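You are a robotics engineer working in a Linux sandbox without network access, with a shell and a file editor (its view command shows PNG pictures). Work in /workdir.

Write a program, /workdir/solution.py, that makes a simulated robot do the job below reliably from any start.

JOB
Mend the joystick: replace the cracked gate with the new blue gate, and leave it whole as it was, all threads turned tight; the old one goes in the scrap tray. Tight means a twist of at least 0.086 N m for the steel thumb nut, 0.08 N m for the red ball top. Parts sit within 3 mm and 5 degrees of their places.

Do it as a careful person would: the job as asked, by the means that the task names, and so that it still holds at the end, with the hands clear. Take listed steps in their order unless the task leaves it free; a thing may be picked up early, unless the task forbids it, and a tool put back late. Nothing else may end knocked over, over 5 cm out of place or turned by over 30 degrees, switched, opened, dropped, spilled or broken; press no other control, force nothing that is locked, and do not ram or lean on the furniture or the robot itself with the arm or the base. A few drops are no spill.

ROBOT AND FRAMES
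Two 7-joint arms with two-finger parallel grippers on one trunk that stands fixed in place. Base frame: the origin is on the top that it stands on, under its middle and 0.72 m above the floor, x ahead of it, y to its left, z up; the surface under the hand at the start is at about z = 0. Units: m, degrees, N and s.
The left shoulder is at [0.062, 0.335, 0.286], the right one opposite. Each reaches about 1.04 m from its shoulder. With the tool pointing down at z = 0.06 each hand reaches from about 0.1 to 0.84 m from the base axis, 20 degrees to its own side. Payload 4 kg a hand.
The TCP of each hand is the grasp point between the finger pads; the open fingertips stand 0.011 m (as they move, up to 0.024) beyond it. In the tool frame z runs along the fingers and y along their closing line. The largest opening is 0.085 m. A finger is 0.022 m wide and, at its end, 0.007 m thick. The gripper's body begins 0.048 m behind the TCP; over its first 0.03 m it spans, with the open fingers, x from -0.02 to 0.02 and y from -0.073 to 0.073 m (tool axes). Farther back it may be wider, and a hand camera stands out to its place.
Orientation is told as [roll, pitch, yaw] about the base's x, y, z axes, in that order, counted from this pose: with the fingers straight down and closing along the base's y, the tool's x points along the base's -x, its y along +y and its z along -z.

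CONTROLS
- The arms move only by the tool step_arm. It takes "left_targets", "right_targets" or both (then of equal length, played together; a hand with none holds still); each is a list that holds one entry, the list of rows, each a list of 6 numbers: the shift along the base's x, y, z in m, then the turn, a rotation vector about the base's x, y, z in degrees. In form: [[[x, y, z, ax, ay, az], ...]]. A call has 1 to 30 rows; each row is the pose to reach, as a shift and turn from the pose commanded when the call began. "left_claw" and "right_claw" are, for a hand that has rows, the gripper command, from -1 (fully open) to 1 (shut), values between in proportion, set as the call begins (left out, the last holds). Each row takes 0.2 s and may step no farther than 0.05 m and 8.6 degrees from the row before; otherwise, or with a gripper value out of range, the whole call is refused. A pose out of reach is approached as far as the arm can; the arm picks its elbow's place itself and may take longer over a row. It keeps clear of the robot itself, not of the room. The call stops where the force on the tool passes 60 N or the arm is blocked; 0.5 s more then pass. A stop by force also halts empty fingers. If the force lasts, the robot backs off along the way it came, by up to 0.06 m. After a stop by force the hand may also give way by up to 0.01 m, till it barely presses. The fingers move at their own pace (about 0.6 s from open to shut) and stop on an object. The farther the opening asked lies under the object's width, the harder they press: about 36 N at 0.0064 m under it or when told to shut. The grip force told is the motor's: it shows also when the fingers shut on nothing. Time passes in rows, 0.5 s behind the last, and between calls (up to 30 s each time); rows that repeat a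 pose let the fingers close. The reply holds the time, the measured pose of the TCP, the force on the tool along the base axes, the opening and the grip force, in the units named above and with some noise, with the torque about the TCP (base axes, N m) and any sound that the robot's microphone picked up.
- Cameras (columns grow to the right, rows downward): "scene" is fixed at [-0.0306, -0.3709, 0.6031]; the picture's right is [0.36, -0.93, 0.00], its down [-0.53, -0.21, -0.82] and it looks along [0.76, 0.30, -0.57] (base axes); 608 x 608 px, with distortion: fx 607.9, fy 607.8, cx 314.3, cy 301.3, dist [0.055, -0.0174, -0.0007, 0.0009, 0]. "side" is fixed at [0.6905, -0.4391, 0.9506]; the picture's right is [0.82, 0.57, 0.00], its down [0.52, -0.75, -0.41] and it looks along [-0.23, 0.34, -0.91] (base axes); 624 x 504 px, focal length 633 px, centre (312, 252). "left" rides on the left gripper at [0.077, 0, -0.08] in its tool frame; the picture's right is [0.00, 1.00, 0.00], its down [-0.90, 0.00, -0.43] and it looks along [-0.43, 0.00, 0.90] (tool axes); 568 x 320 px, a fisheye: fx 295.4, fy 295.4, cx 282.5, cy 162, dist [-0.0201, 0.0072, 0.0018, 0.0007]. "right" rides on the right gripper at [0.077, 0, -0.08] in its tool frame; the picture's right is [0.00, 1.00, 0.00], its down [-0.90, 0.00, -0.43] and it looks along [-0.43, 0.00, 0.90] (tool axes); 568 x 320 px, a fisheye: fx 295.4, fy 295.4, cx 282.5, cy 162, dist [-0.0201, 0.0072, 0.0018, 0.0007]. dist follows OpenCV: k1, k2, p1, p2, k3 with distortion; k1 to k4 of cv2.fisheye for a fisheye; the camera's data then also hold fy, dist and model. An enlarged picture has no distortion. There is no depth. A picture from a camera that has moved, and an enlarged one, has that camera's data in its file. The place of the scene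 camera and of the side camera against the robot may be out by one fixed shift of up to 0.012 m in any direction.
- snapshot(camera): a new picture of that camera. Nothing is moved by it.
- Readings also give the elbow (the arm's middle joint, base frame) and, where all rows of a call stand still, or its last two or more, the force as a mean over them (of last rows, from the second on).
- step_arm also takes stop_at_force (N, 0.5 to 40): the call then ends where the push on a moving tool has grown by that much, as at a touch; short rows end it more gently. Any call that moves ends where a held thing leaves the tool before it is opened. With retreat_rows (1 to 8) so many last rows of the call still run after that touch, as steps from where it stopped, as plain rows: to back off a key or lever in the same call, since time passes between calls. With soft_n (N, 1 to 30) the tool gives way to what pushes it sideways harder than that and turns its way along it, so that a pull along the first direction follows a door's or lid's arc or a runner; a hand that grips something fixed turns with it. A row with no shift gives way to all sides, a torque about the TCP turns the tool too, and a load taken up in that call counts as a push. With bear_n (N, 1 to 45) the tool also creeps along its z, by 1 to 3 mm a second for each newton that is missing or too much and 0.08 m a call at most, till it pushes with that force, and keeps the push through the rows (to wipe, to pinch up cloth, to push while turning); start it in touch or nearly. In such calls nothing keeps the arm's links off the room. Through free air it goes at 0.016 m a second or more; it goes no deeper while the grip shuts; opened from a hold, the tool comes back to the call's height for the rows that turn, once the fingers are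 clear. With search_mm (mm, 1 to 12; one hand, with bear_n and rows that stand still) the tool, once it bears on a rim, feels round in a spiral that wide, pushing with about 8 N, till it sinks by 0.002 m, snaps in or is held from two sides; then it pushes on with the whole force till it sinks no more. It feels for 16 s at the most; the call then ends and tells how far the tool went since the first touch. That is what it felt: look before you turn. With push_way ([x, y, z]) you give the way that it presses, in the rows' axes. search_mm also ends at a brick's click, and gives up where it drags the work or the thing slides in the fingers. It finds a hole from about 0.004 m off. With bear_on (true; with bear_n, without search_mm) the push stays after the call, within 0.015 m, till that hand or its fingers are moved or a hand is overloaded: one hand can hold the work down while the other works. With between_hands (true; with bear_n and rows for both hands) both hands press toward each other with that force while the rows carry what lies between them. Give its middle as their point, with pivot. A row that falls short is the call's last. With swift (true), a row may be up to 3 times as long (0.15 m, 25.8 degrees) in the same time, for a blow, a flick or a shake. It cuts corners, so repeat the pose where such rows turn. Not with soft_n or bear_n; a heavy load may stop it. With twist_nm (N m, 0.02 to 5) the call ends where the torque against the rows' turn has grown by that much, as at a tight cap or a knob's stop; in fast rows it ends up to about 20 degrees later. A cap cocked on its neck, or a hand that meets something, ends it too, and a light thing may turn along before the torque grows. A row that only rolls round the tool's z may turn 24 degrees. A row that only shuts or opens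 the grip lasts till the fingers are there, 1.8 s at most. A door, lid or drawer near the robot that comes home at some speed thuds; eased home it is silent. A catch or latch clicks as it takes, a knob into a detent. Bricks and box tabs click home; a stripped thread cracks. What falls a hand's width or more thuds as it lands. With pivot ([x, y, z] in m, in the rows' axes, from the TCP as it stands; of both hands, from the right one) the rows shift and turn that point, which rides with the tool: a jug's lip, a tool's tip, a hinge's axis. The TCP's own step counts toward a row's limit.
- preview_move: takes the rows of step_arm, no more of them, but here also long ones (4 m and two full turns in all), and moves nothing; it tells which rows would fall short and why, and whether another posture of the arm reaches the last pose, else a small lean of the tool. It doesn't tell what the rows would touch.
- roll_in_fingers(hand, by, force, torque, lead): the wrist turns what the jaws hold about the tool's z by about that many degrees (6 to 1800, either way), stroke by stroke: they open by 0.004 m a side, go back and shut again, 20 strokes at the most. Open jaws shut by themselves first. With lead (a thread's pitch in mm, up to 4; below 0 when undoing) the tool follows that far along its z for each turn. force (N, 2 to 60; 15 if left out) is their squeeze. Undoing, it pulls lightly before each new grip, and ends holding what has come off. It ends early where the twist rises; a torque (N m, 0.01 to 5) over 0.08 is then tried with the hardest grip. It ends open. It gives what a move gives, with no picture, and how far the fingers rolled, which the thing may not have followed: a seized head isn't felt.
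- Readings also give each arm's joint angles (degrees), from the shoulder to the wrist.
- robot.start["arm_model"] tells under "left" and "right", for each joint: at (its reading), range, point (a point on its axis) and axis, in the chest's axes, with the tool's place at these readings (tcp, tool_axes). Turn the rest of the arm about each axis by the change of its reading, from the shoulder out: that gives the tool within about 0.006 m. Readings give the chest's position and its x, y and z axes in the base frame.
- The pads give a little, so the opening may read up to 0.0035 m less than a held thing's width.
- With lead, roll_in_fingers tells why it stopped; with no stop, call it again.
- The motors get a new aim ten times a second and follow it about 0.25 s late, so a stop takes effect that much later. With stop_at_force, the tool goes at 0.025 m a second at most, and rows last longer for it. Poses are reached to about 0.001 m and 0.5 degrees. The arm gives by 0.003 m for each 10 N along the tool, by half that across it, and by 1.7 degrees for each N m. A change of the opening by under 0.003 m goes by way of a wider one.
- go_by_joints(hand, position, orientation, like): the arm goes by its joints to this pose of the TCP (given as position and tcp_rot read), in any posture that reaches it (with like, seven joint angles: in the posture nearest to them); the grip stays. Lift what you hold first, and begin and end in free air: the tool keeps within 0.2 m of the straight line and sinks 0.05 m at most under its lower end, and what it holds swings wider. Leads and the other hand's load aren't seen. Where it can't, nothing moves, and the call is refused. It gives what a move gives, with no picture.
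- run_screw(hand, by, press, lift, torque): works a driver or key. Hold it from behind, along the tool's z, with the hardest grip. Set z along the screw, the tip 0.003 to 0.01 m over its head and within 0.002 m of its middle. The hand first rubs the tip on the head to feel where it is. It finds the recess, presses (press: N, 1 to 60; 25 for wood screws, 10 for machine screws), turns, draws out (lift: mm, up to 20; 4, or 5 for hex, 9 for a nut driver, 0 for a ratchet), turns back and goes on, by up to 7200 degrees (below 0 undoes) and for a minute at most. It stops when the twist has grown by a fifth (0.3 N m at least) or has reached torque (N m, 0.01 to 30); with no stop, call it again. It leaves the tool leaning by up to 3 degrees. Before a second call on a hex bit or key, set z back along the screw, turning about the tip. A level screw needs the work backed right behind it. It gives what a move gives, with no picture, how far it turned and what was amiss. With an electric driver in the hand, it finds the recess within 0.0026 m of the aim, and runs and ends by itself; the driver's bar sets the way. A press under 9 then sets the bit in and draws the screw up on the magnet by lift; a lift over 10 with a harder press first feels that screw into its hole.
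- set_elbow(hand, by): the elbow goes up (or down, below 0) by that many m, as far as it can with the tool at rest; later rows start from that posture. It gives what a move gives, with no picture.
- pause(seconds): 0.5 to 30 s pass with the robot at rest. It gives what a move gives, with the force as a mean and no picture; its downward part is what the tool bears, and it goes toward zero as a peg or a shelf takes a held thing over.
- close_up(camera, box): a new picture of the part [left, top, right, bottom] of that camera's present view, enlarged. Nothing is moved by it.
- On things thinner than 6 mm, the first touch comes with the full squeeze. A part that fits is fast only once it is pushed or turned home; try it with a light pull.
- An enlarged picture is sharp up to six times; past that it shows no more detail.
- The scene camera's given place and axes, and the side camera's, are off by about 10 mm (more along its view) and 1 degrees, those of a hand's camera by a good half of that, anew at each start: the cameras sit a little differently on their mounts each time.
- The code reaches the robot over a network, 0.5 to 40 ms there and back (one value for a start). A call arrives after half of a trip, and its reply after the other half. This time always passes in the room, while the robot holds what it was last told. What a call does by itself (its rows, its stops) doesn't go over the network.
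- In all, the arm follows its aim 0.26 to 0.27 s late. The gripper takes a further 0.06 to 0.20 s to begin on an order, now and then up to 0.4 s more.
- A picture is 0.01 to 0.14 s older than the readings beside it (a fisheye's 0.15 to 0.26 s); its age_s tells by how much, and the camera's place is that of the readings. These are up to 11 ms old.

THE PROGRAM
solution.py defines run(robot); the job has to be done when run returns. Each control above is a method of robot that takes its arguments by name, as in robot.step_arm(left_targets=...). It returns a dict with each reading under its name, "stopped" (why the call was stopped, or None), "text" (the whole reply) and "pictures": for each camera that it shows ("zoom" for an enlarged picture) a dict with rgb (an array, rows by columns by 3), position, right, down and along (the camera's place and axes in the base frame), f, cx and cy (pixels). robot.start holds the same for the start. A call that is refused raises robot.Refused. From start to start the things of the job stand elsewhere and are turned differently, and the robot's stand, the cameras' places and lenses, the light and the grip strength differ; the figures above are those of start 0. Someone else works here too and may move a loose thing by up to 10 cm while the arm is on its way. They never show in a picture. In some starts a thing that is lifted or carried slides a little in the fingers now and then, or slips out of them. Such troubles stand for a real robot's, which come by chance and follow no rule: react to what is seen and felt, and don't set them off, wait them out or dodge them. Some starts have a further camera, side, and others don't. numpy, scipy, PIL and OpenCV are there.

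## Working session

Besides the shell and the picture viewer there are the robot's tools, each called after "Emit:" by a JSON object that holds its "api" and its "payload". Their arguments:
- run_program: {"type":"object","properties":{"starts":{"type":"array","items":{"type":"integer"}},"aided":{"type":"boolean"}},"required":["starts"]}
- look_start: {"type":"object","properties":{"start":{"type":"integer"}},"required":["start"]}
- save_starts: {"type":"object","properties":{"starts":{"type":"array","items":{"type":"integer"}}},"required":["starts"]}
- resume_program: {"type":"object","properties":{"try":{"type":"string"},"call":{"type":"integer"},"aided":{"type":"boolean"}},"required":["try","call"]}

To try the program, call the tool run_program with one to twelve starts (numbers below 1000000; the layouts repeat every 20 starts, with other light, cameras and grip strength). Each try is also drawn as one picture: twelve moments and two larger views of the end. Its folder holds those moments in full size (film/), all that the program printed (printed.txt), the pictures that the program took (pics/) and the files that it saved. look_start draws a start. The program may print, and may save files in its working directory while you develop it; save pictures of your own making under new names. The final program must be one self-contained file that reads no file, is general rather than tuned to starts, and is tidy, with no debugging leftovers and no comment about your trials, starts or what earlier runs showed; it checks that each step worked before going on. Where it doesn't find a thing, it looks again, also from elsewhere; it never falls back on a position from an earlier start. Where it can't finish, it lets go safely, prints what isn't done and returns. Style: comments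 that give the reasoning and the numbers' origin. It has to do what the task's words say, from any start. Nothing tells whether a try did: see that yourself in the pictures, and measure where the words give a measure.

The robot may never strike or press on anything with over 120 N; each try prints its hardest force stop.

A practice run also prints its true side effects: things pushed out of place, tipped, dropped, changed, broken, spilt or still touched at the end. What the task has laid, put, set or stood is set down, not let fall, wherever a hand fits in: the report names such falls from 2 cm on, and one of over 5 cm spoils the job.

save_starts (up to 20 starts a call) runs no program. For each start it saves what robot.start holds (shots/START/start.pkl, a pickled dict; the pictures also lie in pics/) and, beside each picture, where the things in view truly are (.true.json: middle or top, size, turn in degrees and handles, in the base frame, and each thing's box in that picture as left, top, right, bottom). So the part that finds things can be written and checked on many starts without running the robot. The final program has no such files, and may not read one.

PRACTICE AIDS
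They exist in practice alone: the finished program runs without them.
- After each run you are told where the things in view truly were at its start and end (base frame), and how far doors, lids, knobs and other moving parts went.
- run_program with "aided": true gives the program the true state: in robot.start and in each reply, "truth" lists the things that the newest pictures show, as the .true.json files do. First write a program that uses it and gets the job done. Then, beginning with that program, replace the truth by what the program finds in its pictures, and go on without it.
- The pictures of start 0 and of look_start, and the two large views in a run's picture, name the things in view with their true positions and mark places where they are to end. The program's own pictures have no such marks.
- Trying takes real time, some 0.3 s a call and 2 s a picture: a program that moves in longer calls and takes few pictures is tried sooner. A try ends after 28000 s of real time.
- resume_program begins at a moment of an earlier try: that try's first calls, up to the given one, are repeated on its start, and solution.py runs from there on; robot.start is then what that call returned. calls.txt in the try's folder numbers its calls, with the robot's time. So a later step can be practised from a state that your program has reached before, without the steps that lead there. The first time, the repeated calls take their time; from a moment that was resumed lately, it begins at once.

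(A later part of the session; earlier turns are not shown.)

```bash
cd /workdir; cat dev/head.py dev/dbg.py dev/arm.py
```

```text
"""Mend the joystick: take the stack apart, scrap the cracked gate, and rebuild it on the blue one.

The right arm does all of it, since the left one doesn't reach the shaft. Everything is found
with that hand's camera, whose mounting error is first measured on the joystick's own buttons.
Lengths are in metres and angles in degrees.
"""

import itertools
from contextlib import suppress
from functools import lru_cache

import cv2
import numpy as np
from scipy.fft import fft2, ifft2
from scipy.ndimage import gaussian_filter, gaussian_filter1d, maximum_filter
from scipy.optimize import least_squares
from scipy.spatial.transform import Rotation as Rot

# The robot, from its data sheet and its arm model.
FULL_OPENING = 0.0853
SHOULDER = np.array([0.06, -0.33, 0.286])
WRIST_BEHIND_TCP = 0.3095
WRIST_REACH = 0.3, 0.726  # from the shoulder, with the elbow well short of either end
CAMERA_AT, CAMERA_ALONG = np.array([0.077, 0, -0.08]), np.array([-0.43, 0, 0.903])

# The kit's dimensions. Heights count from the table top. The case's frame has its origin on the
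# shaft, x towards the buttons and y along the studs; the board's has x along its length.
BOARD_Z, RAIL_Z, TRAY_WALL, WELL_Z, CASE_Z = 0.007, 0.015, 0.004, 0.037, 0.05
STUD_TOP_Z, SHAFT_TOP_Z = 0.064, 0.092
BUTTON_Z, BUTTON_RADIUS = 0.056, 0.013
BUTTONS = np.array([[x / 1000, y / 1000, BUTTON_Z] for x, y in
                    [(88, 26), (127, 35), (166, 35), (88, -14), (127, -5), (166, -5)]])
BUTTON_COLOURS = [(0.9, 0.1, 0.1), (0.9, 0.7, 0.1), (0.1, 0.6, 0.2)] + [(1, 1, 1)] * 3
STUDS = np.array([[0, -0.04], [0, 0.04]])
BALL_CENTRE_Z, BALL_RADIUS = 0.0975, 0.0175
NUT_TOP_Z, BORE_RADIUS = 0.065, 0.00285
THREAD_TURNS = 6  # from first bite to seat, for the nuts and the ball alike

# At this height of the TCP, fingertips and load pass 15 mm or more over the stack.
TRAVEL_Z = 0.155
# Parts are carried this low over what is in their way: a part that slips out then has no far
# fall, and one that has only slid down the pads (8 mm at the most) still passes.
CARRY_GAP = 0.012
# How far the hand can lean near the table before its camera, or its body, comes down on that.
LEANS = (-25, -15, 0, 15, 30, 45, 60)
LEAN_RANGE = LEANS[0], LEANS[-1]

# Parts of the hand camera's picture that are enlarged: its middle, and between the fingers.
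MIDDLE, FINGERS = [164, 40, 404, 280], [164, 80, 404, 320]


class Unfinished(Exception):
    """A step did not work."""


def wrap(angle, period=360.0):
    return (angle + period / 2) % period - period / 2


def unit(vector):
    return vector / max(np.linalg.norm(vector), 1e-12)


def up(height):
    return np.array([0.0, 0.0, height])


import pickle as _pickle, time as _time
_log=open('log.txt','w'); _n=[0]
def log(*a): _log.write(' '.join(map(str,a))+'\n'); _log.flush()
def _extra(r):
    return ' | '.join(l for l in r['text'].split('\n') if not l.startswith(('t:','left_','right_','chest','right joints allow','left joints allow'))).replace('(right hand): the force on the tool changed by as much as was asked','FORCE').replace("; the commanded pose now lies on the row's line, as far along as the tool got",'')
_truth={}
def trace(a,rows,width,options):
    r=a.reply; h=a.side
    o={k:v for k,v in options.items() if 'claw' not in k} if isinstance(options,dict) else options
    m='' if rows is None else f"{len(rows)}x{np.round(rows[-1,:3]*1000,1).tolist()}{'/%.0f'%np.linalg.norm(rows[-1,3:]) if rows[-1,3:].any() else ''}"
    log(f"""  t={r['t']:.1f} {m} {'' if width is None else 'w%.1f'%(width*1000)} {o or ''} -> {np.round(a.position*1000,1).tolist()} {r[h+'_tcp_rot']} F={r.get(h+'_mean force',r[h+'_force'])} Tz={r[h+'_ft_torque'][2]} o={r[h+'_opening']*1000:.1f} g={r[h+'_finger_force']} j7={a.read("joint angles")[6]}""",_extra(r))
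    seen={}
    for t in r.get('truth',[]):
        if 'centre' not in t or 'shirt' in t['name']: continue
        k=t['name']; seen[k]=seen.get(k,0)+1; k+=str(seen[k]); v=(t['centre'],t.get('yaw'),t.get('tilt'))
        if _truth.get(k)!=v: log('        true',k,*v); _truth[k]=v
def keep(job,reply,box):
    import inspect as _i
    _n[0]+=1; n='p%03d_%s_%s'%(_n[0],_i.stack()[2].function,job.held.name.split()[0] if job.held else '')
    p=dict(reply['pictures']['right' if box is None else 'zoom']); cv2.imwrite(n+'.png',p.pop('rgb')[...,::-1]); arm=job.arm
    p.update(tcp=arm.position,rot=arm.read('tcp_rot'),truth=reply.get('truth'),opening=arm.opening,mount=job.mount,case=job.case,held=job.held and job.held.name,grasp=job.grasp)
    _pickle.dump(p,open(n+'.pkl','wb')); log('  pic',n)
# --------------------------------------------------------------------------- the arm

def attitude(yaw, lean=0.0, bank=0.0):
    """Turn from the fingers-down pose. A lean turns about the fingers' closing line and, if
    positive, raises the camera's side of the hand; a bank tips that line itself."""
    return Rot.from_euler("yxz", [lean, bank, yaw], degrees=True)


def angles_of(rot):
    return rot.as_euler("yxz", degrees=True)[[2, 0, 1]]


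def turn_in_hand(tilt, skew):
    """A held part's attitude against the hand's. Its width lies along the closing line."""
    return attitude(0, -tilt) * attitude(90 + skew)


def tool_axes(rot):
    return rot.as_matrix() @ np.diag([-1.0, 1.0, -1.0])


def tip_length(width):
    """How far the fingertips stand beyond the TCP: 11 mm when open, 24 mm when shut.

    In between they swing on links of 57.5 mm that start 37 mm out of line."""
    return 0.011 + np.sqrt(0.0575 ** 2 - (0.037 - (FULL_OPENING - width) / 2) ** 2) - 0.044


@lru_cache
def hand_shape(width):
    """Points all over the hand, counted from the TCP in the fingers-down pose."""
    tips, pads = -tip_length(width), width / 2
    boxes = [((-0.011, pads, tips), (0.011, pads + 0.008, tips + 0.022), 0.008),  # pads
             ((-0.011, pads, tips + 0.022), (0.011, pads + 0.015, tips + 0.03), 0.008),  # their backs
             ((-0.014, pads, tips + 0.03), (0.014, pads + 0.022, tips + 0.04), 0.008),  # knuckles
             ((-0.02, pads, tips + 0.04), (0.02, pads + 0.036, 0.048), 0.008),  # links
             ((-0.02, 0, 0.048), (0.02, 0.073, 0.078), 0.008),  # body
             ((-0.1, 0, 0.055), (-0.02, 0.025, 0.11), 0.01),  # camera
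             ((-0.06, 0, 0.078), (0.06, 0.06, WRIST_BEHIND_TCP), 0.02)]  # wrist
    half = np.array([point for low, high, spacing in boxes for point in itertools.product(
        *(np.linspace(a, b, int(np.ceil((b - a) / spacing)) + 1) for a, b in zip(low, high)))])
    return np.concatenate([half, half * [1, -1, 1]])


def tcp_for_tips(point, angles, width):
    """The TCP's place that puts the fingertips at a point; of leaning ones, their low corner."""
    return point - tool_axes(attitude(*angles)) @ [-0.011 * np.sign(angles[1]), 0, tip_length(width)]


def tcp_for_view(point, angles):
    """The TCP's place at travel height from which a point is in the middle of the picture."""
    axes = tool_axes(attitude(*angles))
    eye, along = axes @ CAMERA_AT, axes @ CAMERA_ALONG
    return point - eye - along * (point[2] - TRAVEL_Z - eye[2]) / along[2]


def within_reach(tcp, angles):
    """Fingers that point more than 30 degrees back at the robot would put joint 6 at its end."""
    back = attitude(*angles).apply(up(1))
    to_wrist = tcp + WRIST_BEHIND_TCP * back - SHOULDER
    span = np.linalg.norm(to_wrist, axis=-1)
    return (WRIST_REACH[0] < span) & (span < WRIST_REACH[1]) & (to_wrist[..., :2] @ back[:2] < span / 2)


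def can_come_down_on(tcp, angles):
    return within_reach(tcp, angles) and within_reach(np.array([*tcp[:2], TRAVEL_Z]), angles)


def outward_yaw(point):
    """The yaw that turns the camera away from the shoulder. Joint 7 is then in mid range."""
    return np.degrees(np.arctan2(point[1] - SHOULDER[1], point[0] - SHOULDER[0])) - 180


def wrist_yaw(yaw, point):
    """The same direction, told within the one turn that joint 7 has at that point."""
    return outward_yaw(point) + wrap(yaw - outward_yaw(point))


class Arm:
    """Absolute moves for one arm. Rows count from the commanded pose, so that is tracked here.

    The yaw is kept unwrapped, because joint 7 has ends and the short way round may be barred."""

    def __init__(self, robot, side):
        self.robot, self.side = robot, side
        self.reply = robot.start
        self.yaw, self.tilts = self.read("tcp_rot")[2], np.zeros(2)  # the tilts are lean and bank
        self.load = None  # the width of what the fingers hold
        self.adopt_measured()

    def read(self, name):
        return np.array(self.reply[f"{self.side}_{name}"], float)

    @property
    def position(self):
        return self.read("position")

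    @property
    def rot(self):
        return Rot.from_euler("xyz", self.read("tcp_rot"), degrees=True)

    @property
    def opening(self):
        return float(self.read("opening"))

    def adopt_measured(self):
        self.aim, self.aim_rot, self.landings = self.position, self.rot, 1
        self.yaw += wrap(angles_of(self.rot)[0] - self.yaw)

    def note_landing(self):
        """In free air a move ends about 0.6 mm from its aim, anew each time. So the mean of the
        landings since the last contact tells where the commanded pose really is."""
        self.landings = min(self.landings + 1, 12)
        self.aim = self.aim + (self.position - self.aim) / self.landings

    def check_load(self):
        # The pads give by up to 3.5 mm; fingers that are further shut have lost their load.
        if self.load and self.opening < self.load - 0.004:
            self.load = None
            raise Unfinished("it slipped out of the fingers")

    def play(self, rows, width=None, **options):
        """One step_arm call; True if it ran to its last row."""
        rows = np.array(rows, float)
        if width is not None:
            options[f"{self.side}_claw"] = float(np.clip(1 - 2 * width / FULL_OPENING, -1, 1))
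            self.load = None
        self.reply = self.robot.step_arm(**{f"{self.side}_targets": [rows.tolist()]}, **options)
        trace(self, rows, width, options)  #DEV
        whole = not self.reply["stopped"] and "out of reach" not in self.reply["text"]
        shift, turn = rows[-1, :3], rows[-1, 3:]
        if whole:
            self.aim = self.aim + shift
            self.aim_rot = Rot.from_rotvec(turn, degrees=True) * self.aim_rot
        elif "on the row's line" in self.reply["text"] and not turn.any():
            self.aim = self.aim + unit(shift) * (unit(shift) @ (self.position - self.aim))
            self.landings = 0
        else:
            self.adopt_measured()
        if "bear_n" in options:
            self.aim[2], self.landings = self.position[2], 0
        self.check_load()
        return whole

    def move(self, to, angles=None, width=None, via=(), step=0.04, rest=0, **options):
        """Straight to a place, by way of any poses (place and three angles) given as via. Without
        angles the hand keeps its attitude. With stop_at_force it returns False at a touch; any
        other move that ends early is a failure."""
        poses, turning = [np.array([*self.aim, self.yaw, *self.tilts])], angles is not None
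        offset = attitude(*poses[0][3:]).inv() * self.aim_rot
        for stop in [*via, np.array([*to, *([*angles, 0][:3] if turning else poses[0][3:])])]:
            # 7.5 degrees a row leave room under the limit of 8.6 for righting a small offset.
            change = stop - poses[-1]
            count = max(1, np.linalg.norm(change[:3]) / step, np.abs(change[3:]).sum() / 7.5,
                        np.degrees(offset.magnitude()) * turning / (len(via) + 1))
            poses += list(np.linspace(poses[-1], stop, int(np.ceil(count)) + 1)[1:])
        last = len(poses) - 1
        for indices in np.array_split(np.arange(1, last + 1), np.ceil(last / 26)):
            rows = []
            for i in indices:
                turn = attitude(*poses[i][3:]) * offset ** (1 - i / last) * self.aim_rot.inv()
                rows.append([*(poses[i][:3] - self.aim), *turn.as_rotvec(degrees=True) * turning])
            # Wherever the call may be cut short, the yaw is within half a turn of its middle row's.
            self.yaw, whole = poses[indices[len(indices) // 2]][3], False
            try:
                whole = self.play(rows + rows[-1:] * rest, width, **options)
            finally:
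                if whole:
                    self.yaw, self.tilts = poses[indices[-1]][3], poses[indices[-1]][4:]
                elif turning:
                    self.adopt_measured()
                    self.tilts = angles_of(self.rot)[1:]
            if not whole:
                if "stop_at_force" in options:
                    return False
                raise Unfinished(f"the arm stopped short ({self.reply['stopped'] or 'out of reach'})")
        return True

    def feel_to(self, to, force=4, step=0.005):
        """Slowly to a place; False where something is touched on the way. The forces stay under
        the 5 N or so at which the case begins to slide."""
        return self.move(to, step=step, stop_at_force=force)

    def roll(self, degrees, pace=23.0, **options):
        """Turn about the fingers' axis, clockwise from above if positive; returns the angle made."""
        begin, count = self.yaw, max(1, int(np.ceil(abs(degrees) / pace)))
        for steps in np.array_split(np.full(count, degrees / count), np.ceil(count / 30)):
            axis, yaw, wrist = tool_axes(self.aim_rot)[:, 2], self.yaw, self.read("joint angles")[6]
            self.yaw -= steps.sum()
            whole = False
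            try:
                whole = self.play([[0, 0, 0, *(axis * angle)] for angle in steps.cumsum()], **options)
            finally:
                if not whole:
                    # Joint 7 tells roughly how far the hand got, the tool's yaw then exactly.
                    rough = yaw + self.read("joint angles")[6] - wrist
                    self.yaw = rough + wrap(self.read("tcp_rot")[2] - rough)
            if not whole:
                break
        return begin - self.yaw

    def fingers(self, width):
        self.play([np.zeros(6)], width)

    def wait(self):
        self.reply = self.robot.pause(seconds=0.5)
        self.check_load()

    def by_joints(self, position, yaw, lean):
        """To a pose in the elbow-up posture, with joint 7 where the unwrapped yaw puts it."""
        outward = outward_yaw(position)
        self.reply = self.robot.go_by_joints(
            hand=self.side, position=position.tolist(),
            orientation=attitude(yaw, lean).as_euler("xyz", degrees=True).tolist(),
            like=[outward + 180, 35.0, 0.0, 65.0, 0.0, 80.0, yaw - outward])
        trace(self, None, None, "joints")  #DEV
        self.yaw, self.tilts = yaw, np.array([lean, 0])
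        self.adopt_measured()
```

```bash
cd /workdir; cat dev/see.py
```

```text
# --------------------------------------------------------------------------- pictures

class View:
    """One picture of the hand's camera, with the geometry that relates it to the room."""

    def __init__(self, picture, mount):
        self.picture = picture
        self.rgb = picture["rgb"].astype(np.float32)
        self.focal = np.array([picture["f"], picture.get("fy", picture["f"])])
        self.middle = np.array([picture["cx"], picture["cy"]])
        self.fisheye = picture["dist"] if picture.get("model") == "fisheye" else None
        u, _, vt = np.linalg.svd(np.column_stack([picture[k] for k in ("right", "down", "along")]))
        self.given_axes = u @ vt
        self.remount(mount)

    def remount(self, mount):
        """Correct the given camera pose by a shift and a turn, both in the camera's own axes."""
        self.eye = self.picture["position"] + self.given_axes @ mount[:3]
        self.axes = self.given_axes @ Rot.from_rotvec(mount[3:]).as_matrix()

    def project(self, points):
        q = (np.asarray(points) - self.eye) @ self.axes
        if self.fisheye is None:
            return q[..., :2] / q[..., 2:] * self.focal + self.middle
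        radius = np.hypot(q[..., 0], q[..., 1]) + 1e-12
        angle = np.arctan2(radius, q[..., 2])
        bent = angle * np.polyval([*self.fisheye[::-1], 1], angle ** 2)
        return q[..., :2] * (bent / radius)[..., None] * self.focal + self.middle

    def sample(self, points):
        """The colours seen at a grid of points; black outside the picture."""
        pixels = self.project(points).astype(np.float32)
        return cv2.remap(self.rgb, pixels[..., 0], pixels[..., 1], cv2.INTER_LINEAR)

    def pixels_per_metre(self, point):
        return self.focal[0] / np.linalg.norm(point - self.eye)

    def ball_outline(self, centre, radius):
        """The circle on a sphere along which the lines of sight graze it."""
        sight = centre - self.eye
        share = radius / np.linalg.norm(sight)
        across = unit(np.cross(self.axes[:, 1], sight))
        ring = np.outer(RING[:, 0], across) + np.outer(RING[:, 1], np.cross(across, unit(sight)))
        return centre - sight * share ** 2 + radius * np.sqrt(1 - share ** 2) * ring


RING = np.array([[np.cos(a), np.sin(a), 0] for a in np.linspace(0, 2 * np.pi, 48, endpoint=False)])


def place(pose, points):
    """Points given in the frame of a level pose (x, y, yaw), in the base frame."""
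    return attitude(pose[2]).apply(points) + [pose[0], pose[1], 0]


def local(pose, points):
    """The other way round: the x and the y of points in the frame of a level pose."""
    spun = ((points[..., :2] - pose[:2]) @ [1, 1j]) * np.exp(-1j * np.radians(pose[2]))
    return np.array([spun.real, spun.imag])


def grid(centre, half, z, cell):
    """Points on a level plane: x grows with the column, y with the row."""
    xs, ys = (c + np.arange(-h, h + cell / 2, cell) for c, h in zip(centre, half))
    return np.stack([*np.meshgrid(xs, ys), np.full((len(ys), len(xs)), z)], axis=-1)


def outward(outline):
    """The outward normals of a closed curve."""
    tangents = np.roll(outline, -1, axis=0) - np.roll(outline, 1, axis=0)
    normals = tangents[:, ::-1] * [1, -1] / np.linalg.norm(tangents, axis=1, keepdims=True)
    return normals * np.sign(np.sum((outline - outline.mean(axis=0)) * normals))


def edge_offsets(image, curve, reach):
    """For each point of a closed curve: its outward normal, how far along it the edge lies, and
    how steep that is. A plain image must fall outwards; a colour image may change any way."""
    normals, steps = outward(curve), np.arange(-reach - 3, reach + 3.01, 0.25)
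    probes = (curve[:, None] + normals[:, None] * steps[:, None]).astype(np.float32)
    profiles = cv2.remap(image, probes[..., 0], probes[..., 1], cv2.INTER_LINEAR,
                         borderMode=cv2.BORDER_REPLICATE)
    slopes = gaussian_filter1d(profiles, 3, order=1, axis=1)[:, 11:-11] * 4
    slopes = -slopes if slopes.ndim == 2 else np.linalg.norm(slopes, axis=2)
    rows, best = np.arange(len(curve)), slopes[:, 1:-1].argmax(axis=1) + 1
    before, peak, after = (slopes[rows, best + i] for i in (-1, 0, 1))
    vertex = np.clip((before - after) / np.minimum(before - 2 * peak + after, -1e-9), -2, 2) / 8
    inside = ((curve > 2) & (curve < np.array(image.shape[1::-1]) - 3)).all(axis=1)
    return normals, steps[11:-11][best] + vertex, peak * inside


def fit_outline(draw, guess, spread, reaches, close=0.6):
    """Fit parameters so that the curves which draw() returns, as (image, pixels), lie on edges.

    Spread is how far each parameter is expected to be off, reaches are the search widths in
    pixels, round by round. Returns the parameters and the share of points that agree."""
    guess, spread = np.array(guess, float), np.array(spread, float)
    x = guess.copy()
    for reach in reaches:
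        curves = draw(x)
        found = [edge_offsets(image, curve, reach) for image, curve in curves]
        normals, offsets, steep = (np.concatenate(column) for column in zip(*found))
        pixels = np.concatenate([curve for _, curve in curves])
        moved = [np.concatenate([curve for _, curve in draw(x + nudge / 100)])
                 for nudge in np.diag(spread)]
        slope = np.column_stack([((m - pixels) * normals).sum(axis=1) * 100 for m in moved])
        seen = steep > max(1.0, 0.15 * np.percentile(steep, 75))  # grain alone gives about 1
        weights = seen.astype(float)
        for _ in range(8):
            weighted = slope.T * weights
            step = np.linalg.solve(weighted @ slope + 0.25 * np.eye(len(x)),
                                   weighted @ offsets + 0.25 * (guess - x) / spread)
            misses = np.abs(offsets - slope @ step)
            scale = max(0.15, 1.5 * np.median(misses[seen])) if seen.any() else 1.0
            weights = seen / (1 + (misses / scale) ** 2)
        x += step * spread
    return x, float(np.mean(seen & (misses < close)))


def find_disc(view, image, outline, reaches):
    """The pixel at the middle of a round mark near this outline, or None if it isn't clear."""
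    curve = view.project(outline)
    middle = view.project(outline.mean(axis=0))
    x, share = fit_outline(lambda x: [(image, middle + x[:2] + (curve - middle) * x[2])],
                           [0, 0, 1], [5, 5, 0.2], reaches)
    return middle + x[:2] if share > 0.8 and abs(x[2] - 1) < 0.2 else None


def edge_field(image):
    """The directions of an image's edges as complex numbers. Doubled angles ignore which side is
    brighter; weak edges count less, strong ones alike."""
    gy, gx = np.gradient(gaussian_filter(image, (0.8, 0.8, 0)), axis=(0, 1))
    return ((gx + 1j * gy) ** 2).sum(axis=2) / ((gx ** 2 + gy ** 2).sum(axis=2) + 4.0 ** 2)


# Tints are in per cent of the brightness, so that shade doesn't move an edge. The 30 keeps the
# grain in black places from counting as colour.

def redness(rgb):
    return 100 * (rgb[..., 0] - rgb[..., 1:].max(axis=-1)) / (rgb.max(axis=-1) + 30)


def blueness(rgb):
    return 100 * (rgb[..., 2] - rgb[..., 0]) / (rgb.max(axis=-1) + 30)


def yellowness(rgb):
    return 100 * (rgb[..., :2].min(axis=-1) - rgb[..., 2]) / (rgb.max(axis=-1) + 30)


def best_match(image, stamp, turns):
    """Where and how turned a stamp fits a level image best: score, column, row, turn."""
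    size = len(stamp)
    padded = cv2.copyMakeBorder(image, *[size // 2] * 4, cv2.BORDER_REPLICATE)
    best = (-1.0, 0, 0, 0.0)
    for turn in turns:
        spin = cv2.getRotationMatrix2D((size // 2, size // 2), -turn, 1)
        scores = cv2.matchTemplate(padded, cv2.warpAffine(stamp, spin, (size, size)),
                                   cv2.TM_CCOEFF_NORMED)
        _, score, _, (column, row) = cv2.minMaxLoc(scores)
        best = max(best, (score, column, row, float(turn)))
    return best


# --------------------------------------------------------------------------- the case

def spot_case(view, around, half):
    """A rough pose of the case from the pattern of its six buttons, or None."""
    cell, middle = 0.002, BUTTONS.mean(axis=0) * [1, 1, 0]
    marks = grid(middle, (0.064, 0.064), BUTTON_Z, cell)
    stamp = np.zeros(marks.shape, np.float32)
    for button, colour in zip(BUTTONS, BUTTON_COLOURS):
        stamp[np.linalg.norm(marks - button, axis=-1) < BUTTON_RADIUS] = colour
    points = grid(around, half, BUTTON_Z, cell)
    # Only what stands out of its surroundings is kept, so that the pale board doesn't count.
    image = cv2.morphologyEx(view.sample(points), cv2.MORPH_TOPHAT, np.ones((19, 19), np.uint8))
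    score, column, row, turn = best_match(image, stamp, range(-180, 180, 4))
    if score < 0.5:
        return None
    return np.array([*(points[row, column] - attitude(turn).apply(middle))[:2], turn])


def see_buttons(view, pose, reach):
    """Pairs of a button's place on the case and the pixel where it is seen."""
    bright, pairs = view.rgb.max(axis=2), []
    for button in BUTTONS:
        outline = place(pose, button + BUTTON_RADIUS * RING)
        wide = reach * view.pixels_per_metre(outline[0])
        pixel = find_disc(view, bright, outline, [max(wide, 2), max(wide / 2, 2), 1.5])
        if pixel is not None:
            pairs.append((button, pixel))
    return pairs


def see_stack(view, pose):
    """The same for the ball and the nuts' bores, which tie the buttons to the shaft."""
    ball = np.array([0, 0, BALL_CENTRE_Z])
    marks = [(ball, redness(view.rgb), view.ball_outline(place(pose, ball), BALL_RADIUS), 4)]
    for stud in STUDS:
        bore = np.array([*stud, NUT_TOP_Z])
        marks.append((bore, -view.rgb.max(axis=2), place(pose, bore + BORE_RADIUS * RING), 2))
    pairs = [(point, find_disc(view, image, outline, [reach, 1.5]))
             for point, image, outline, reach in marks]
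    return [(point, pixel) for point, pixel in pairs if pixel is not None]


def adjust(sightings, pose, mount, free_mount):
    """Bundle adjustment of the case's pose, and of the camera's mount if that is free, over
    (view, pairs). Returns pose, mount and the typical miss in pixels."""
    def misses(x):
        errors = []
        for view, pairs in sightings:
            view.remount(x[3:] if free_mount else mount)
            points, pixels = map(np.array, zip(*pairs))
            errors.append((view.project(place(x[:3], points)) - pixels).ravel())
        return np.concatenate(errors)

    guess = np.concatenate([pose, mount if free_mount else []])
    scale = np.array([0.001, 0.001, 0.5] + [0.001] * 3 + [0.005] * 3)[:len(guess)]
    x = least_squares(misses, guess, loss="soft_l1", f_scale=0.2, x_scale=scale).x
    return x[:3], x[3:] if free_mount else mount, float(np.percentile(np.abs(misses(x)), 80))
```

```bash
cd /workdir; cat dev/things.py dev/fallen.py
```

```text
# --------------------------------------------------------------------------- loose things

def circle(radius):
    return RING[:, :2] * radius


def oblong(width, length, corner=0.002):
    """Points along a rectangle's sides, short of its rounded corners."""
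    corners = np.array([[-1, -1], [1, -1], [1, 1], [-1, 1]]) * [width / 2, length / 2]
    return np.concatenate([np.linspace(a + unit(b - a) * corner, b - unit(b - a) * corner, 24)
                           for a, b in zip(corners, np.roll(corners, -1, axis=0))])


def apart(xy, middle, size):
    """How far points are from a rectangle, or from a disc if it is as wide as long; below 0 within."""
    x, y = abs(xy[0] - middle[0]), abs(xy[1] - middle[1])
    if size[0] == size[1]:
        return np.hypot(x, y) - size[0] / 2
    return np.maximum(x - size[0] / 2, y - size[1] / 2)


def at_height(outline, z):
    return np.insert(outline, 2, z, axis=1)


def directions(count):
    """So many unit vectors, spread evenly by the golden angle."""
    z, turn = np.linspace(1, -1, count), np.arange(count) * np.pi * (3 - np.sqrt(5))
    return np.column_stack([np.sqrt(1 - z * z) * np.cos(turn), np.sqrt(1 - z * z) * np.sin(turn), z])


def standing_along(axis):
    """The least turn that points a thing's own z this way."""
    return Rot.from_rotvec(unit(np.cross(up(1), axis) + [1e-9, 0, 0]) * np.arccos(np.clip(axis[2], -1, 1)))


class Thing:
    """A box, or a cylinder if it is as wide as long. Its origin is the middle of its underside.

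    Each edge is (outline, low, high, side): a wall between two heights, facing out (1) or into
    a hole (-1). A thing with a tint is seen by that colour, and must show it. It counts as found
    where the share `needs` of its edges is seen; the rest may be hidden, or lost in shadow."""

    slack = 0.0015  # how far its edges may lie off their outlines

    def __init__(self, name, size, edges=(), tint=None, needs=0.55):
        self.name, self.size, self.edges = name, np.array(size), edges
        self.tint, self.needs = tint, needs
        self.round = bool(size[0] == size[1])
        self.at, self.yaw, self.rot = None, 0.0, attitude(0)

    def lay(self, at, yaw, rot=None):
        self.at, self.yaw, self.rot = np.array(at, float), yaw, attitude(yaw) if rot is None else rot
        return self

    def nearest_yaw(self, yaw):
        """Pictures don't tell a plate's ends apart, or how a round thing is turned."""
        return self.yaw + (0 if self.round else wrap(yaw - self.yaw, 180))

    @property
    def pose(self):
        return np.array([*self.at[:2], self.yaw])

    @property
    def upright(self):
        return self.rot.apply(up(1))[2] > np.cos(np.radians(15 if self.round else 5))

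    def distance(self, points):
        return apart(local(self.pose, points), (0, 0), self.size)

    def curves(self, view, at, rot):
        """Where its edges show: of a wall that faces the camera the foot, else the top."""
        eye, curves = rot.inv().apply(view.eye - at)[:2], []
        for outline, low, high, side in self.edges:
            facing = side * np.sum((eye - outline) * outward(outline), axis=1) > 0
            curves.append(view.project(at + rot.apply(at_height(outline, np.where(facing, low, high)))))
        return curves

    def fit(self, view, posed, guesses, spread, reach):
        """Fit its edges, from the guess that lies best on the picture's; posed(x) gives its place
        and turn for the parameters x. Returns these and the share of the edges that agree."""
        images = [view.rgb if self.tint is None else side * self.tint(view.rgb)
                  for *_, side in self.edges]
        scale = view.pixels_per_metre(posed(guesses[0])[0])

        def draw(x):
            return list(zip(images, self.curves(view, *posed(x))))

        def support(x):
            steep = np.concatenate([edge_offsets(*curve, 1)[2] for curve in draw(x)]).clip(0)
            return np.mean(steep / (steep + 4))

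        reaches = [max(reach * scale * share, 1.5) for share in (1, 0.7, 0.4, 0.2)]
        return fit_outline(draw, max(guesses, key=support), spread, reaches, max(0.7, scale * self.slack))

    def has_its_colour(self, view, at, rot):
        if self.tint is None:
            return True
        points = at + rot.apply(at_height(0.85 * self.edges[0][0], self.size[2] / 2))
        return np.median(self.tint(view.sample(points[None]))) > 35

    def candidates(self, view, around, half, z, count):
        """Level poses at a height where the directions of the picture's edges best match its own."""
        cell = float(np.clip(self.size[1] / 60, 0.001, 0.004))
        points = grid(around, half, z + self.edges[0][2], cell)
        image = view.sample(points)
        field = edge_field(image if self.tint is None else self.tint(image)[..., None])
        outlines = [edge[0] for edge in self.edges if edge[2] == self.edges[0][2]]
        marks = np.concatenate(outlines) @ [1, 1j] / cell
        normals = np.concatenate([outward(outline) for outline in outlines]) @ [1, 1j]
        radius = int(np.abs(marks).max()) + 2
        turns, scores = [0] if self.round else np.arange(-90, 90, 2.0), []
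        for turn in turns:
            spin = np.exp(1j * np.radians(turn))
            stamp = np.zeros((2 * radius + 1,) * 2, complex)
            spots = np.round(marks * spin) + radius * (1 + 1j)
            np.add.at(stamp, (spots.imag.astype(int), spots.real.astype(int)), (normals * spin) ** 2)
            scores.append(sum(cv2.filter2D(part(field).astype(np.float32), -1, part(stamp),
                                           borderType=cv2.BORDER_CONSTANT)
                              for part in (np.real, np.imag)) / len(marks))
        best, turn_at = np.max(scores, axis=0), np.argmax(scores, axis=0)
        peaks = np.argwhere((best == maximum_filter(best, 9)) & (best > 0.15))
        peaks = sorted(map(tuple, peaks), key=lambda peak: -best[peak])[:count]
        return [(points[peak], turns[turn_at[peak]]) for peak in peaks]

    def search(self, view, around, half, levels, floor):
        """Where it may stand upright in this picture, the likeliest first: (share, place, yaw) each.

        It is sought at each of the levels; floor(point) tells how high it would really rest."""
        def posed(x):
            return x[:3], attitude(x[3]) * Rot.from_rotvec([*x[4:], 0], degrees=True)

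        found, reach = [], float(np.clip(self.size[1] / 25, 0.0015, 0.006))
        for level in levels:
            for point, yaw in self.candidates(view, around, half, level, 5):
                z, sight = floor(point), point - view.eye
                guess = np.array([*(point + sight * (z - level) / sight[2])[:2], z, yaw, 0, 0])
                x, share = self.fit(view, posed, [guess], [reach, reach, 2e-5, 3, 0.01, 0.01], reach)
                if share < self.needs and not self.round:
                    # It may lie a little aslant, across a rail or the board's edge.
                    x, share = self.fit(view, posed, [guess], [reach, reach, 0.002, 3, 2, 2], reach)
                    share -= 0.05
                if self.has_its_colour(view, x[:3], attitude(x[3])):
                    found.append((share, x[:3], x[3]))
        return sorted(found, key=lambda sighting: -sighting[0])


class Part(Thing):
    """A part of the stack. Its solid is a list of (width, length, low, high); the fingers hold the
    first of these, with their tips `hold` over the part's underside: as deep as what it rests on
    allows. Its seat is in the case's frame, and its entry is the height of the tip that it must
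    go over."""

    slack = 0.0004

    def __init__(self, name, solid, edges, seat, entry, hold, pitch=0.0, **looks):
        super().__init__(name, np.max(solid, axis=0)[[0, 1, 3]], edges, **looks)
        self.solid, self.seat, self.entry = solid, np.array(seat), entry
        self.width, self.hold, self.pitch = solid[0][0], hold, pitch
        self.middle = up(self.size[2] / 2)
        self.on_stack = True
        self.astray = False  # it may have got away, and lie anyhow
        self.failed_grips = []  # the hand's poses at which it was not got hold of

    @property
    def drop_height(self):
        """How high its underside is when it has slid on as far as it goes without turning."""
        return self.seat[2] + THREAD_TURNS * self.pitch

    @property
    def finger_room(self):
        """Its floor space with the open fingers round it, up to the case's height."""
        return np.array([self.width + 0.044, max(self.size[1], 0.04)])

    def lay_as_seen(self, _views, at, rot, floor):
        """Note a pose from the pictures. If it is nearly level on its floor, it is exactly so."""
        yaw = self.nearest_yaw(angles_of(rot)[0])
        if self.lay(at, yaw, rot).upright:
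            middle = at + rot.apply(self.middle) - self.middle
            self.lay([*middle[:2], floor if abs(middle[2] - floor) < 0.003 else middle[2]], yaw)

    def grip_from_above(self, yaw, lean=0.0):
        """The usual grip, where it stands upright: tcp, angles, its tilt in the hand, and width."""
        angles = yaw, lean, 0.0
        return tcp_for_tips(self.at + up(self.hold), angles, self.width), angles, lean, self.width

    def outline(self, width, length):
        return circle(width / 2)[::2] if self.round else oblong(width, length)[1::3]

    def shape(self):
        """Points all over it, in its own frame."""
        return np.concatenate([at_height(share * self.outline(width, length), z)
                               for width, length, *heights in self.solid
                               for z in heights for share in (0.35, 0.7, 1)])

    def attitudes(self):
        """The ways it may lie, near enough to each other for its edges to match to 2 mm."""
        if self.round:
            return [standing_along(axis) for axis in directions(240)]
        slants = [(0, 0), *((0, a) for a in (-35, -15, 15, 35)), *((a, 0) for a in (-60, -40, -20, 20, 40, 60))]
        return [attitude(yaw, *slant) for yaw in range(0, 180, 4) for slant in slants]

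    def showing_edges(self, sight):
        """Points, from its middle, on the edges that show from a direction; and the edges' ways."""
        across = unit(np.cross(sight, up(1)))
        rings = [(outline[::3], z) for outline, *_, side in self.edges if side < 0 for z in (0, self.size[2])]
        flanks = []
        for width, length, low, high in self.solid:
            # A knurl stands 0.5 mm out from the faces, and shows as stripes from the side.
            knurled = self.pitch and low > 0
            rings += [(self.outline(width - 0.001 * bool(knurled), length), z) for z in (low, high)]
            stripes = (-0.6, -0.3, 0, 0.3, 0.6) if knurled and abs(sight[2]) < 0.6 else ()
            flanks += [width / 2 * (s * across + np.sqrt(1 - s * s) * np.cross(up(1), across)) + up(z)
                       for s in (-1, 1, *stripes) * self.round
                       for z in np.arange(low + 0.001, high, 0.0015 if abs(s) == 1 else 0.003)]
        points = np.vstack([at_height(*ring) for ring in rings] + flanks)
        ways = np.vstack([np.cross(at_height(outward(ring), 0), up(1)) for ring, _ in rings] + [up(1)] * len(flanks))
        # An edge is hidden where its line of sight enters the solid, and useless if seen end on.
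        x, y, z = np.moveaxis(points[:, None] + np.outer(np.arange(0.001, 0.03, 0.001), sight), 2, 0)
        hidden = np.linalg.norm(np.cross(ways, sight), axis=1) < 0.4
        for width, length, low, high in self.solid:
            inside = width / 2 - np.hypot(x, y) if self.round else np.minimum(width / 2 - abs(x), length / 2 - abs(y))
            hidden |= ((inside > 0.0002) & (z > low + 2e-5) & (z < high - 2e-5)).any(axis=1)
        return points[~hidden] - self.middle, ways[~hidden]


class Ball(Part):
    """A sphere with a flat, 3 mm deep, round its bore. Its outline is the same in any attitude."""

    slack = 0.0008  # its glossy rim mirrors what is round it

    def __init__(self):
        solid = [(0.035, 0.035, 0.013, 0.016), (0.03, 0.03, 0.0055, 0.0235), (0.0196, 0.0196, 0, 0.032)]
        super().__init__("ball top", solid, [(circle(BALL_RADIUS), 0.0145, 0.0145, 1)], (0, 0, 0.083),
                         SHAFT_TOP_Z, 0.0047, pitch=0.001, tint=redness)
        self.middle = up(0.0145)

    def curves(self, view, at, rot):
        return [view.project(view.ball_outline(at + rot.apply(self.middle), BALL_RADIUS - 0.0003))]

    def attitudes(self):
        return [attitude(0)]

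    def showing_edges(self, sight):
        ring = standing_along(sight).apply(RING)
        return ring * BALL_RADIUS, np.cross(ring, sight)

    def bore(self, views, centre):
        """The direction in which its bore shows, as a dark spot 6 mm wide; or None."""
        ways = directions(1500)
        rings = np.array([standing_along(way).apply(RING[::6]) for way in ways])
        darkness, seen = np.zeros((2, len(ways)))
        for view in views:
            inner, outer = (view.sample(centre + self.middle[2] * ways[:, None] + radius * rings)[..., 0]
                            for radius in (0.0015, 0.0048))
            facing = ways @ unit(view.eye - centre) > 0.4
            darkness += facing * (1 - inner.max(axis=1) / (np.percentile(outer, 25, axis=1) + 1))
            seen += facing
        darkness /= np.maximum(seen, 1)
        log("BORE", round(darkness.max(), 2), np.round(ways[darkness.argmax()], 2))  #DEV
        return ways[darkness.argmax()] if darkness.max() > 0.2 else None

    def lay_as_seen(self, views, at, rot, floor):
        """With its bore hidden, it is upright if it sits 3 mm low, on its flat. Else it is taken to
        lie on its side: standing it up from there turns it, and may bring the bore to light."""
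        centre = at + rot.apply(self.middle)
        bore = self.bore(views, centre)
        if bore is None:
            bore = up(-1) if centre[2] < floor + 0.016 else attitude(self.yaw + 60).apply([1, 0, 0])
        rot = standing_along(-bore)
        super().lay_as_seen(views, centre - rot.apply(self.middle), rot, floor)


def plate(name, size, hole, seat_z, hold, tint=None):
    # The bevel takes 0.2 mm off each side. Only in the clear plate do the stud holes show well.
    edges = [(oblong(size[0] - 0.0004, size[1] - 0.0004), 0, size[2], 1), (circle(hole), 0, size[2], -1)]
    if tint is None:
        edges += [(circle(0.0033)[::2] + stud, 0, size[2], -1) for stud in STUDS]
    return Part(name, [(*size[:2], 0, size[2])], edges, (0, 0, seat_z), STUD_TOP_Z, hold, tint=tint)


def gate(name, tint):
    return plate(name, (0.054, 0.1, 0.01), 0.0105, WELL_Z, 0.0018, tint)


def gate_cover():
    return plate("gate cover", (0.058, 0.106, 0.006), 0.0097, 0.047, 0.001)


def thumb_nut(name, stud):
    solid = [(0.0197, 0.0197, 0.003, 0.012), (0.013, 0.013, 0, 0.003)]
    edges = [(circle(0.00925), 0.012, 0.012, 1), (circle(BORE_RADIUS), 0.012, 0.012, -1)]
    return Part(name, solid, edges, (*stud, 0.053), STUD_TOP_Z, 0.0026, pitch=0.0008, needs=0.8)


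def dust_sleeve():
    solid = [(0.0152, 0.0152, 0.003, 0.028), (0.032, 0.032, 0, 0.003)]
    edges = [(circle(0.0075), 0.028, 0.028, 1), (circle(0.005), 0.028, 0.028, -1),
             (circle(0.016), 0, 0.002, 1)]
    return Part("dust sleeve", solid, edges, (0, 0, 0.053), SHAFT_TOP_Z, 0.0105)


def scrap_tray():
    return Thing("scrap tray", (0.1, 0.14, 0.025), [(oblong(0.098, 0.137, 0.01), 0.005, 0.025, 1)],
                 tint=redness, needs=0.7)


def repair_board():
    return Thing("board", (0.6, 0.3, BOARD_Z), [(oblong(0.6, 0.3, 0.01), 0, BOARD_Z, 1)], needs=0.68)


# --------------------------------------------------------------------------- fallen parts

def edge_weights(along):
    """For edges that run along these complex directions: what to multiply an edge field by to get
    their agreement with it. Each direction gets the same say, or any straight lines would fit."""
    doubled = -(along / abs(along)) ** 2
    first = np.atleast_2d(doubled)[0]
    weights = 1 / np.outer(first, first.conj()).real.clip(0).sum(axis=1)
    return doubled.conj() * weights / weights.sum()


def rough_poses(part, views, around):
    """Middles and attitudes that fit several views best, within 128 cells round a point.

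    The views are laid onto one level plane after another; at the part's own height they agree."""
    cell, found = 0.001 if part.round else 0.002, []
    levels = np.array([grid(around, (63.5 * cell,) * 2, z, cell) for z in np.arange(0.008, 0.11, 4 * cell)])
    spectra = fft2(np.array([[edge_field(view.sample(points)) for view in views] for points in levels],
                            np.complex64))
    for rot in part.attitudes():
        stamps = np.zeros(spectra.shape[1:], np.complex64)
        for view, stamp in zip(views, stamps):
            sight = unit(view.eye - [*around, 0.04])
            edges = map(rot.apply, part.showing_edges(rot.inv().apply(sight)))
            spots, along = ((v - np.outer(v[:, 2], sight / sight[2])) @ [1, 1j, 0] for v in edges)
            spots = np.round(spots / cell)
            # Of two attitudes that fit alike, the one that explains more edges is the likelier.
            np.add.at(stamp, (spots.imag.astype(int), spots.real.astype(int)),
                      edge_weights(along).conj() * len(spots) ** 0.3)
        scores = ifft2((spectra * fft2(stamps).conj()).sum(axis=1)).real
        for _ in range(3):
            level, row, column = np.unravel_index(scores.argmax(), scores.shape)
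            found.append((scores[level, row, column], levels[level, row, column], rot))
            scores[:, max(row - 10, 0):row + 10, max(column - 10, 0):column + 10] = 0
    kept = []
    for _, middle, rot in sorted(found, key=lambda entry: -entry[0]):
        rivals = [other for at, other in kept if np.linalg.norm((at - middle)[:2]) < 0.012]
        if len(kept) < 20 and len(rivals) < 6 and all((r.inv() * rot).apply(up(1))[2] < 0.9 for r in rivals):
            kept.append((middle, rot))
    return kept


def refine_pose(part, views, fields, middle, rot):
    """Improve a pose by the cross-entropy method: try 150 near it, and go on from the best 15.
    Returns its rank, its agreement with the views' edges (up to 1), its middle and its attitude."""
    spread = np.array([0.0012, 0.0012, 0.002, 8, 8, 8] if part.round else [0.002, 0.002, 0.004, 5, 5, 2])
    random, scatter = np.random.default_rng(0), np.diag(spread ** 2)
    for _ in range(12):
        trials = random.multivariate_normal(np.zeros(6), scatter, 150)
        turns = (Rot.from_rotvec(trials[:, 3:], degrees=True) * rot).inv().as_matrix()
        scores, count = 0, 0
        for view, field in zip(views, fields):
            points, ways = part.showing_edges(rot.inv().apply(unit(view.eye - middle)))
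            pixels, ahead = (view.project(middle + trials[:, None, :3] + p @ turns)
                             for p in (points, points + 0.0001 * ways))
            seen = cv2.remap(field, pixels.astype(np.float32), None, cv2.INTER_LINEAR) @ [1, 1j]
            scores += (seen * edge_weights((ahead - pixels) @ [1, 1j])).real.sum(axis=1) / len(views)
            count += len(points)
        best = trials[np.argsort(-scores)[:15]]
        scatter = 0.4 * scatter + 0.6 * best.T @ best / len(best)
        middle, rot = middle + best[:, :3].mean(axis=0), Rot.from_rotvec(best[:, 3:].mean(axis=0), degrees=True) * rot
    return scores.max() * count ** 0.3, scores.max(), middle, rot


def fallen_poses(part, views, around):
    """How the part may lie near a point, the likeliest first: (agreement, place, attitude) each."""
    fields = [edge_field(1.5 * cv2.GaussianBlur(view.rgb, (0, 0), 0.8)) for view in views]
    fields = [np.dstack([field.real, field.imag]).astype(np.float32) for field in fields]
    fits = [refine_pose(part, views, fields, *pose) for pose in rough_poses(part, views, around[:2])]
    poses = [(agreement, middle - rot.apply(part.middle), rot)
             for _, agreement, middle, rot in sorted(fits, key=lambda fit: -fit[0])]
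    return [pose for pose in poses if any(part.has_its_colour(view, *pose[1:]) for view in views)]


def pinches_on_plate(part):
    """Square to its sides, at its middle or towards an end, and with the tips flush with its underside."""
    for turn in (-90, 90):
        yaw, slant, bank = angles_of(part.rot * attitude(turn))
        for lean in {np.clip(slant, *LEAN_RANGE), *LEANS}:
            tilt, angles = wrap(lean - slant), (yaw, lean, bank)
            corner = attitude(*angles).apply([-0.011 * np.sign(round(tilt)), 0, tip_length(part.width)])
            for shift, less in itertools.product((0, -0.015, 0.015, -0.03, 0.03), (0, 0.0015)):
                if LEAN_RANGE[0] <= tilt <= LEAN_RANGE[1]:
                    tcp = part.at + part.rot.apply([0, shift, part.hold + less]) + corner
                    yield 30 * abs(shift) + 300 * less + 0.01 * abs(tilt), tcp, angles, tilt, part.width


def pinches_on_round(part):
    """With the closing line across its axis, the hand can stand it up by leaning as much as it is
    tilted in the hand. A pinch on its ends can't, but may get it out of a narrow place."""
    for yaw, lean in itertools.product(part.yaw + np.arange(-180, 180, 7.5), LEANS):
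        x, y, z = attitude(-yaw).apply(part.rot.apply(up(1)))
        tilt, angles = wrap(lean - np.degrees(np.arctan2(x, z))), (yaw, lean, 0)
        if abs(y) < 0.15 or isinstance(part, Ball):
            # From beyond its side, the sleeve's flange is in the way to its tube.
            width, _, low, high = max(part.solid) if abs(tilt) > 100 else part.solid[0]
            waist = part.at + part.rot.apply(up(max((low + high) / 2, high - 0.009)))
            cost = 0.05 * max(abs(tilt - np.clip(tilt, *LEAN_RANGE)) - 10, 0) + 3 * abs(y)
        elif abs(x) < 0.07 and abs(z) < 0.35:
            width, waist, tilt, cost = part.size[2], part.at + part.rot.apply(part.middle), lean, 10
        else:
            continue
        for depth, aside in itertools.product((0.009, 0.006, 0.003, 0), (0, -0.0025, 0.0025)):
            tcp = waist + attitude(*angles).apply([aside, 0, tip_length(width) - depth])
            yield cost - 150 * depth + 3 * (depth == 0) + 200 * abs(aside), tcp, angles, tilt, width


def pinches(part):
    """Ways to hold a part as it lies, as (tcp, angles, tilt in the hand, width), the cheapest first.
    The costs favour what stands it upright, then a deep hold near its middle, then little leaning."""
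    ways = pinches_on_round(part) if part.round else pinches_on_plate(part)
    return [way[1:] for way in sorted(
        ways, key=lambda way: way[0] + 0.01 * abs(way[2][1]) + 0.001 * abs(wrap(way[2][0] + 90)))]
```

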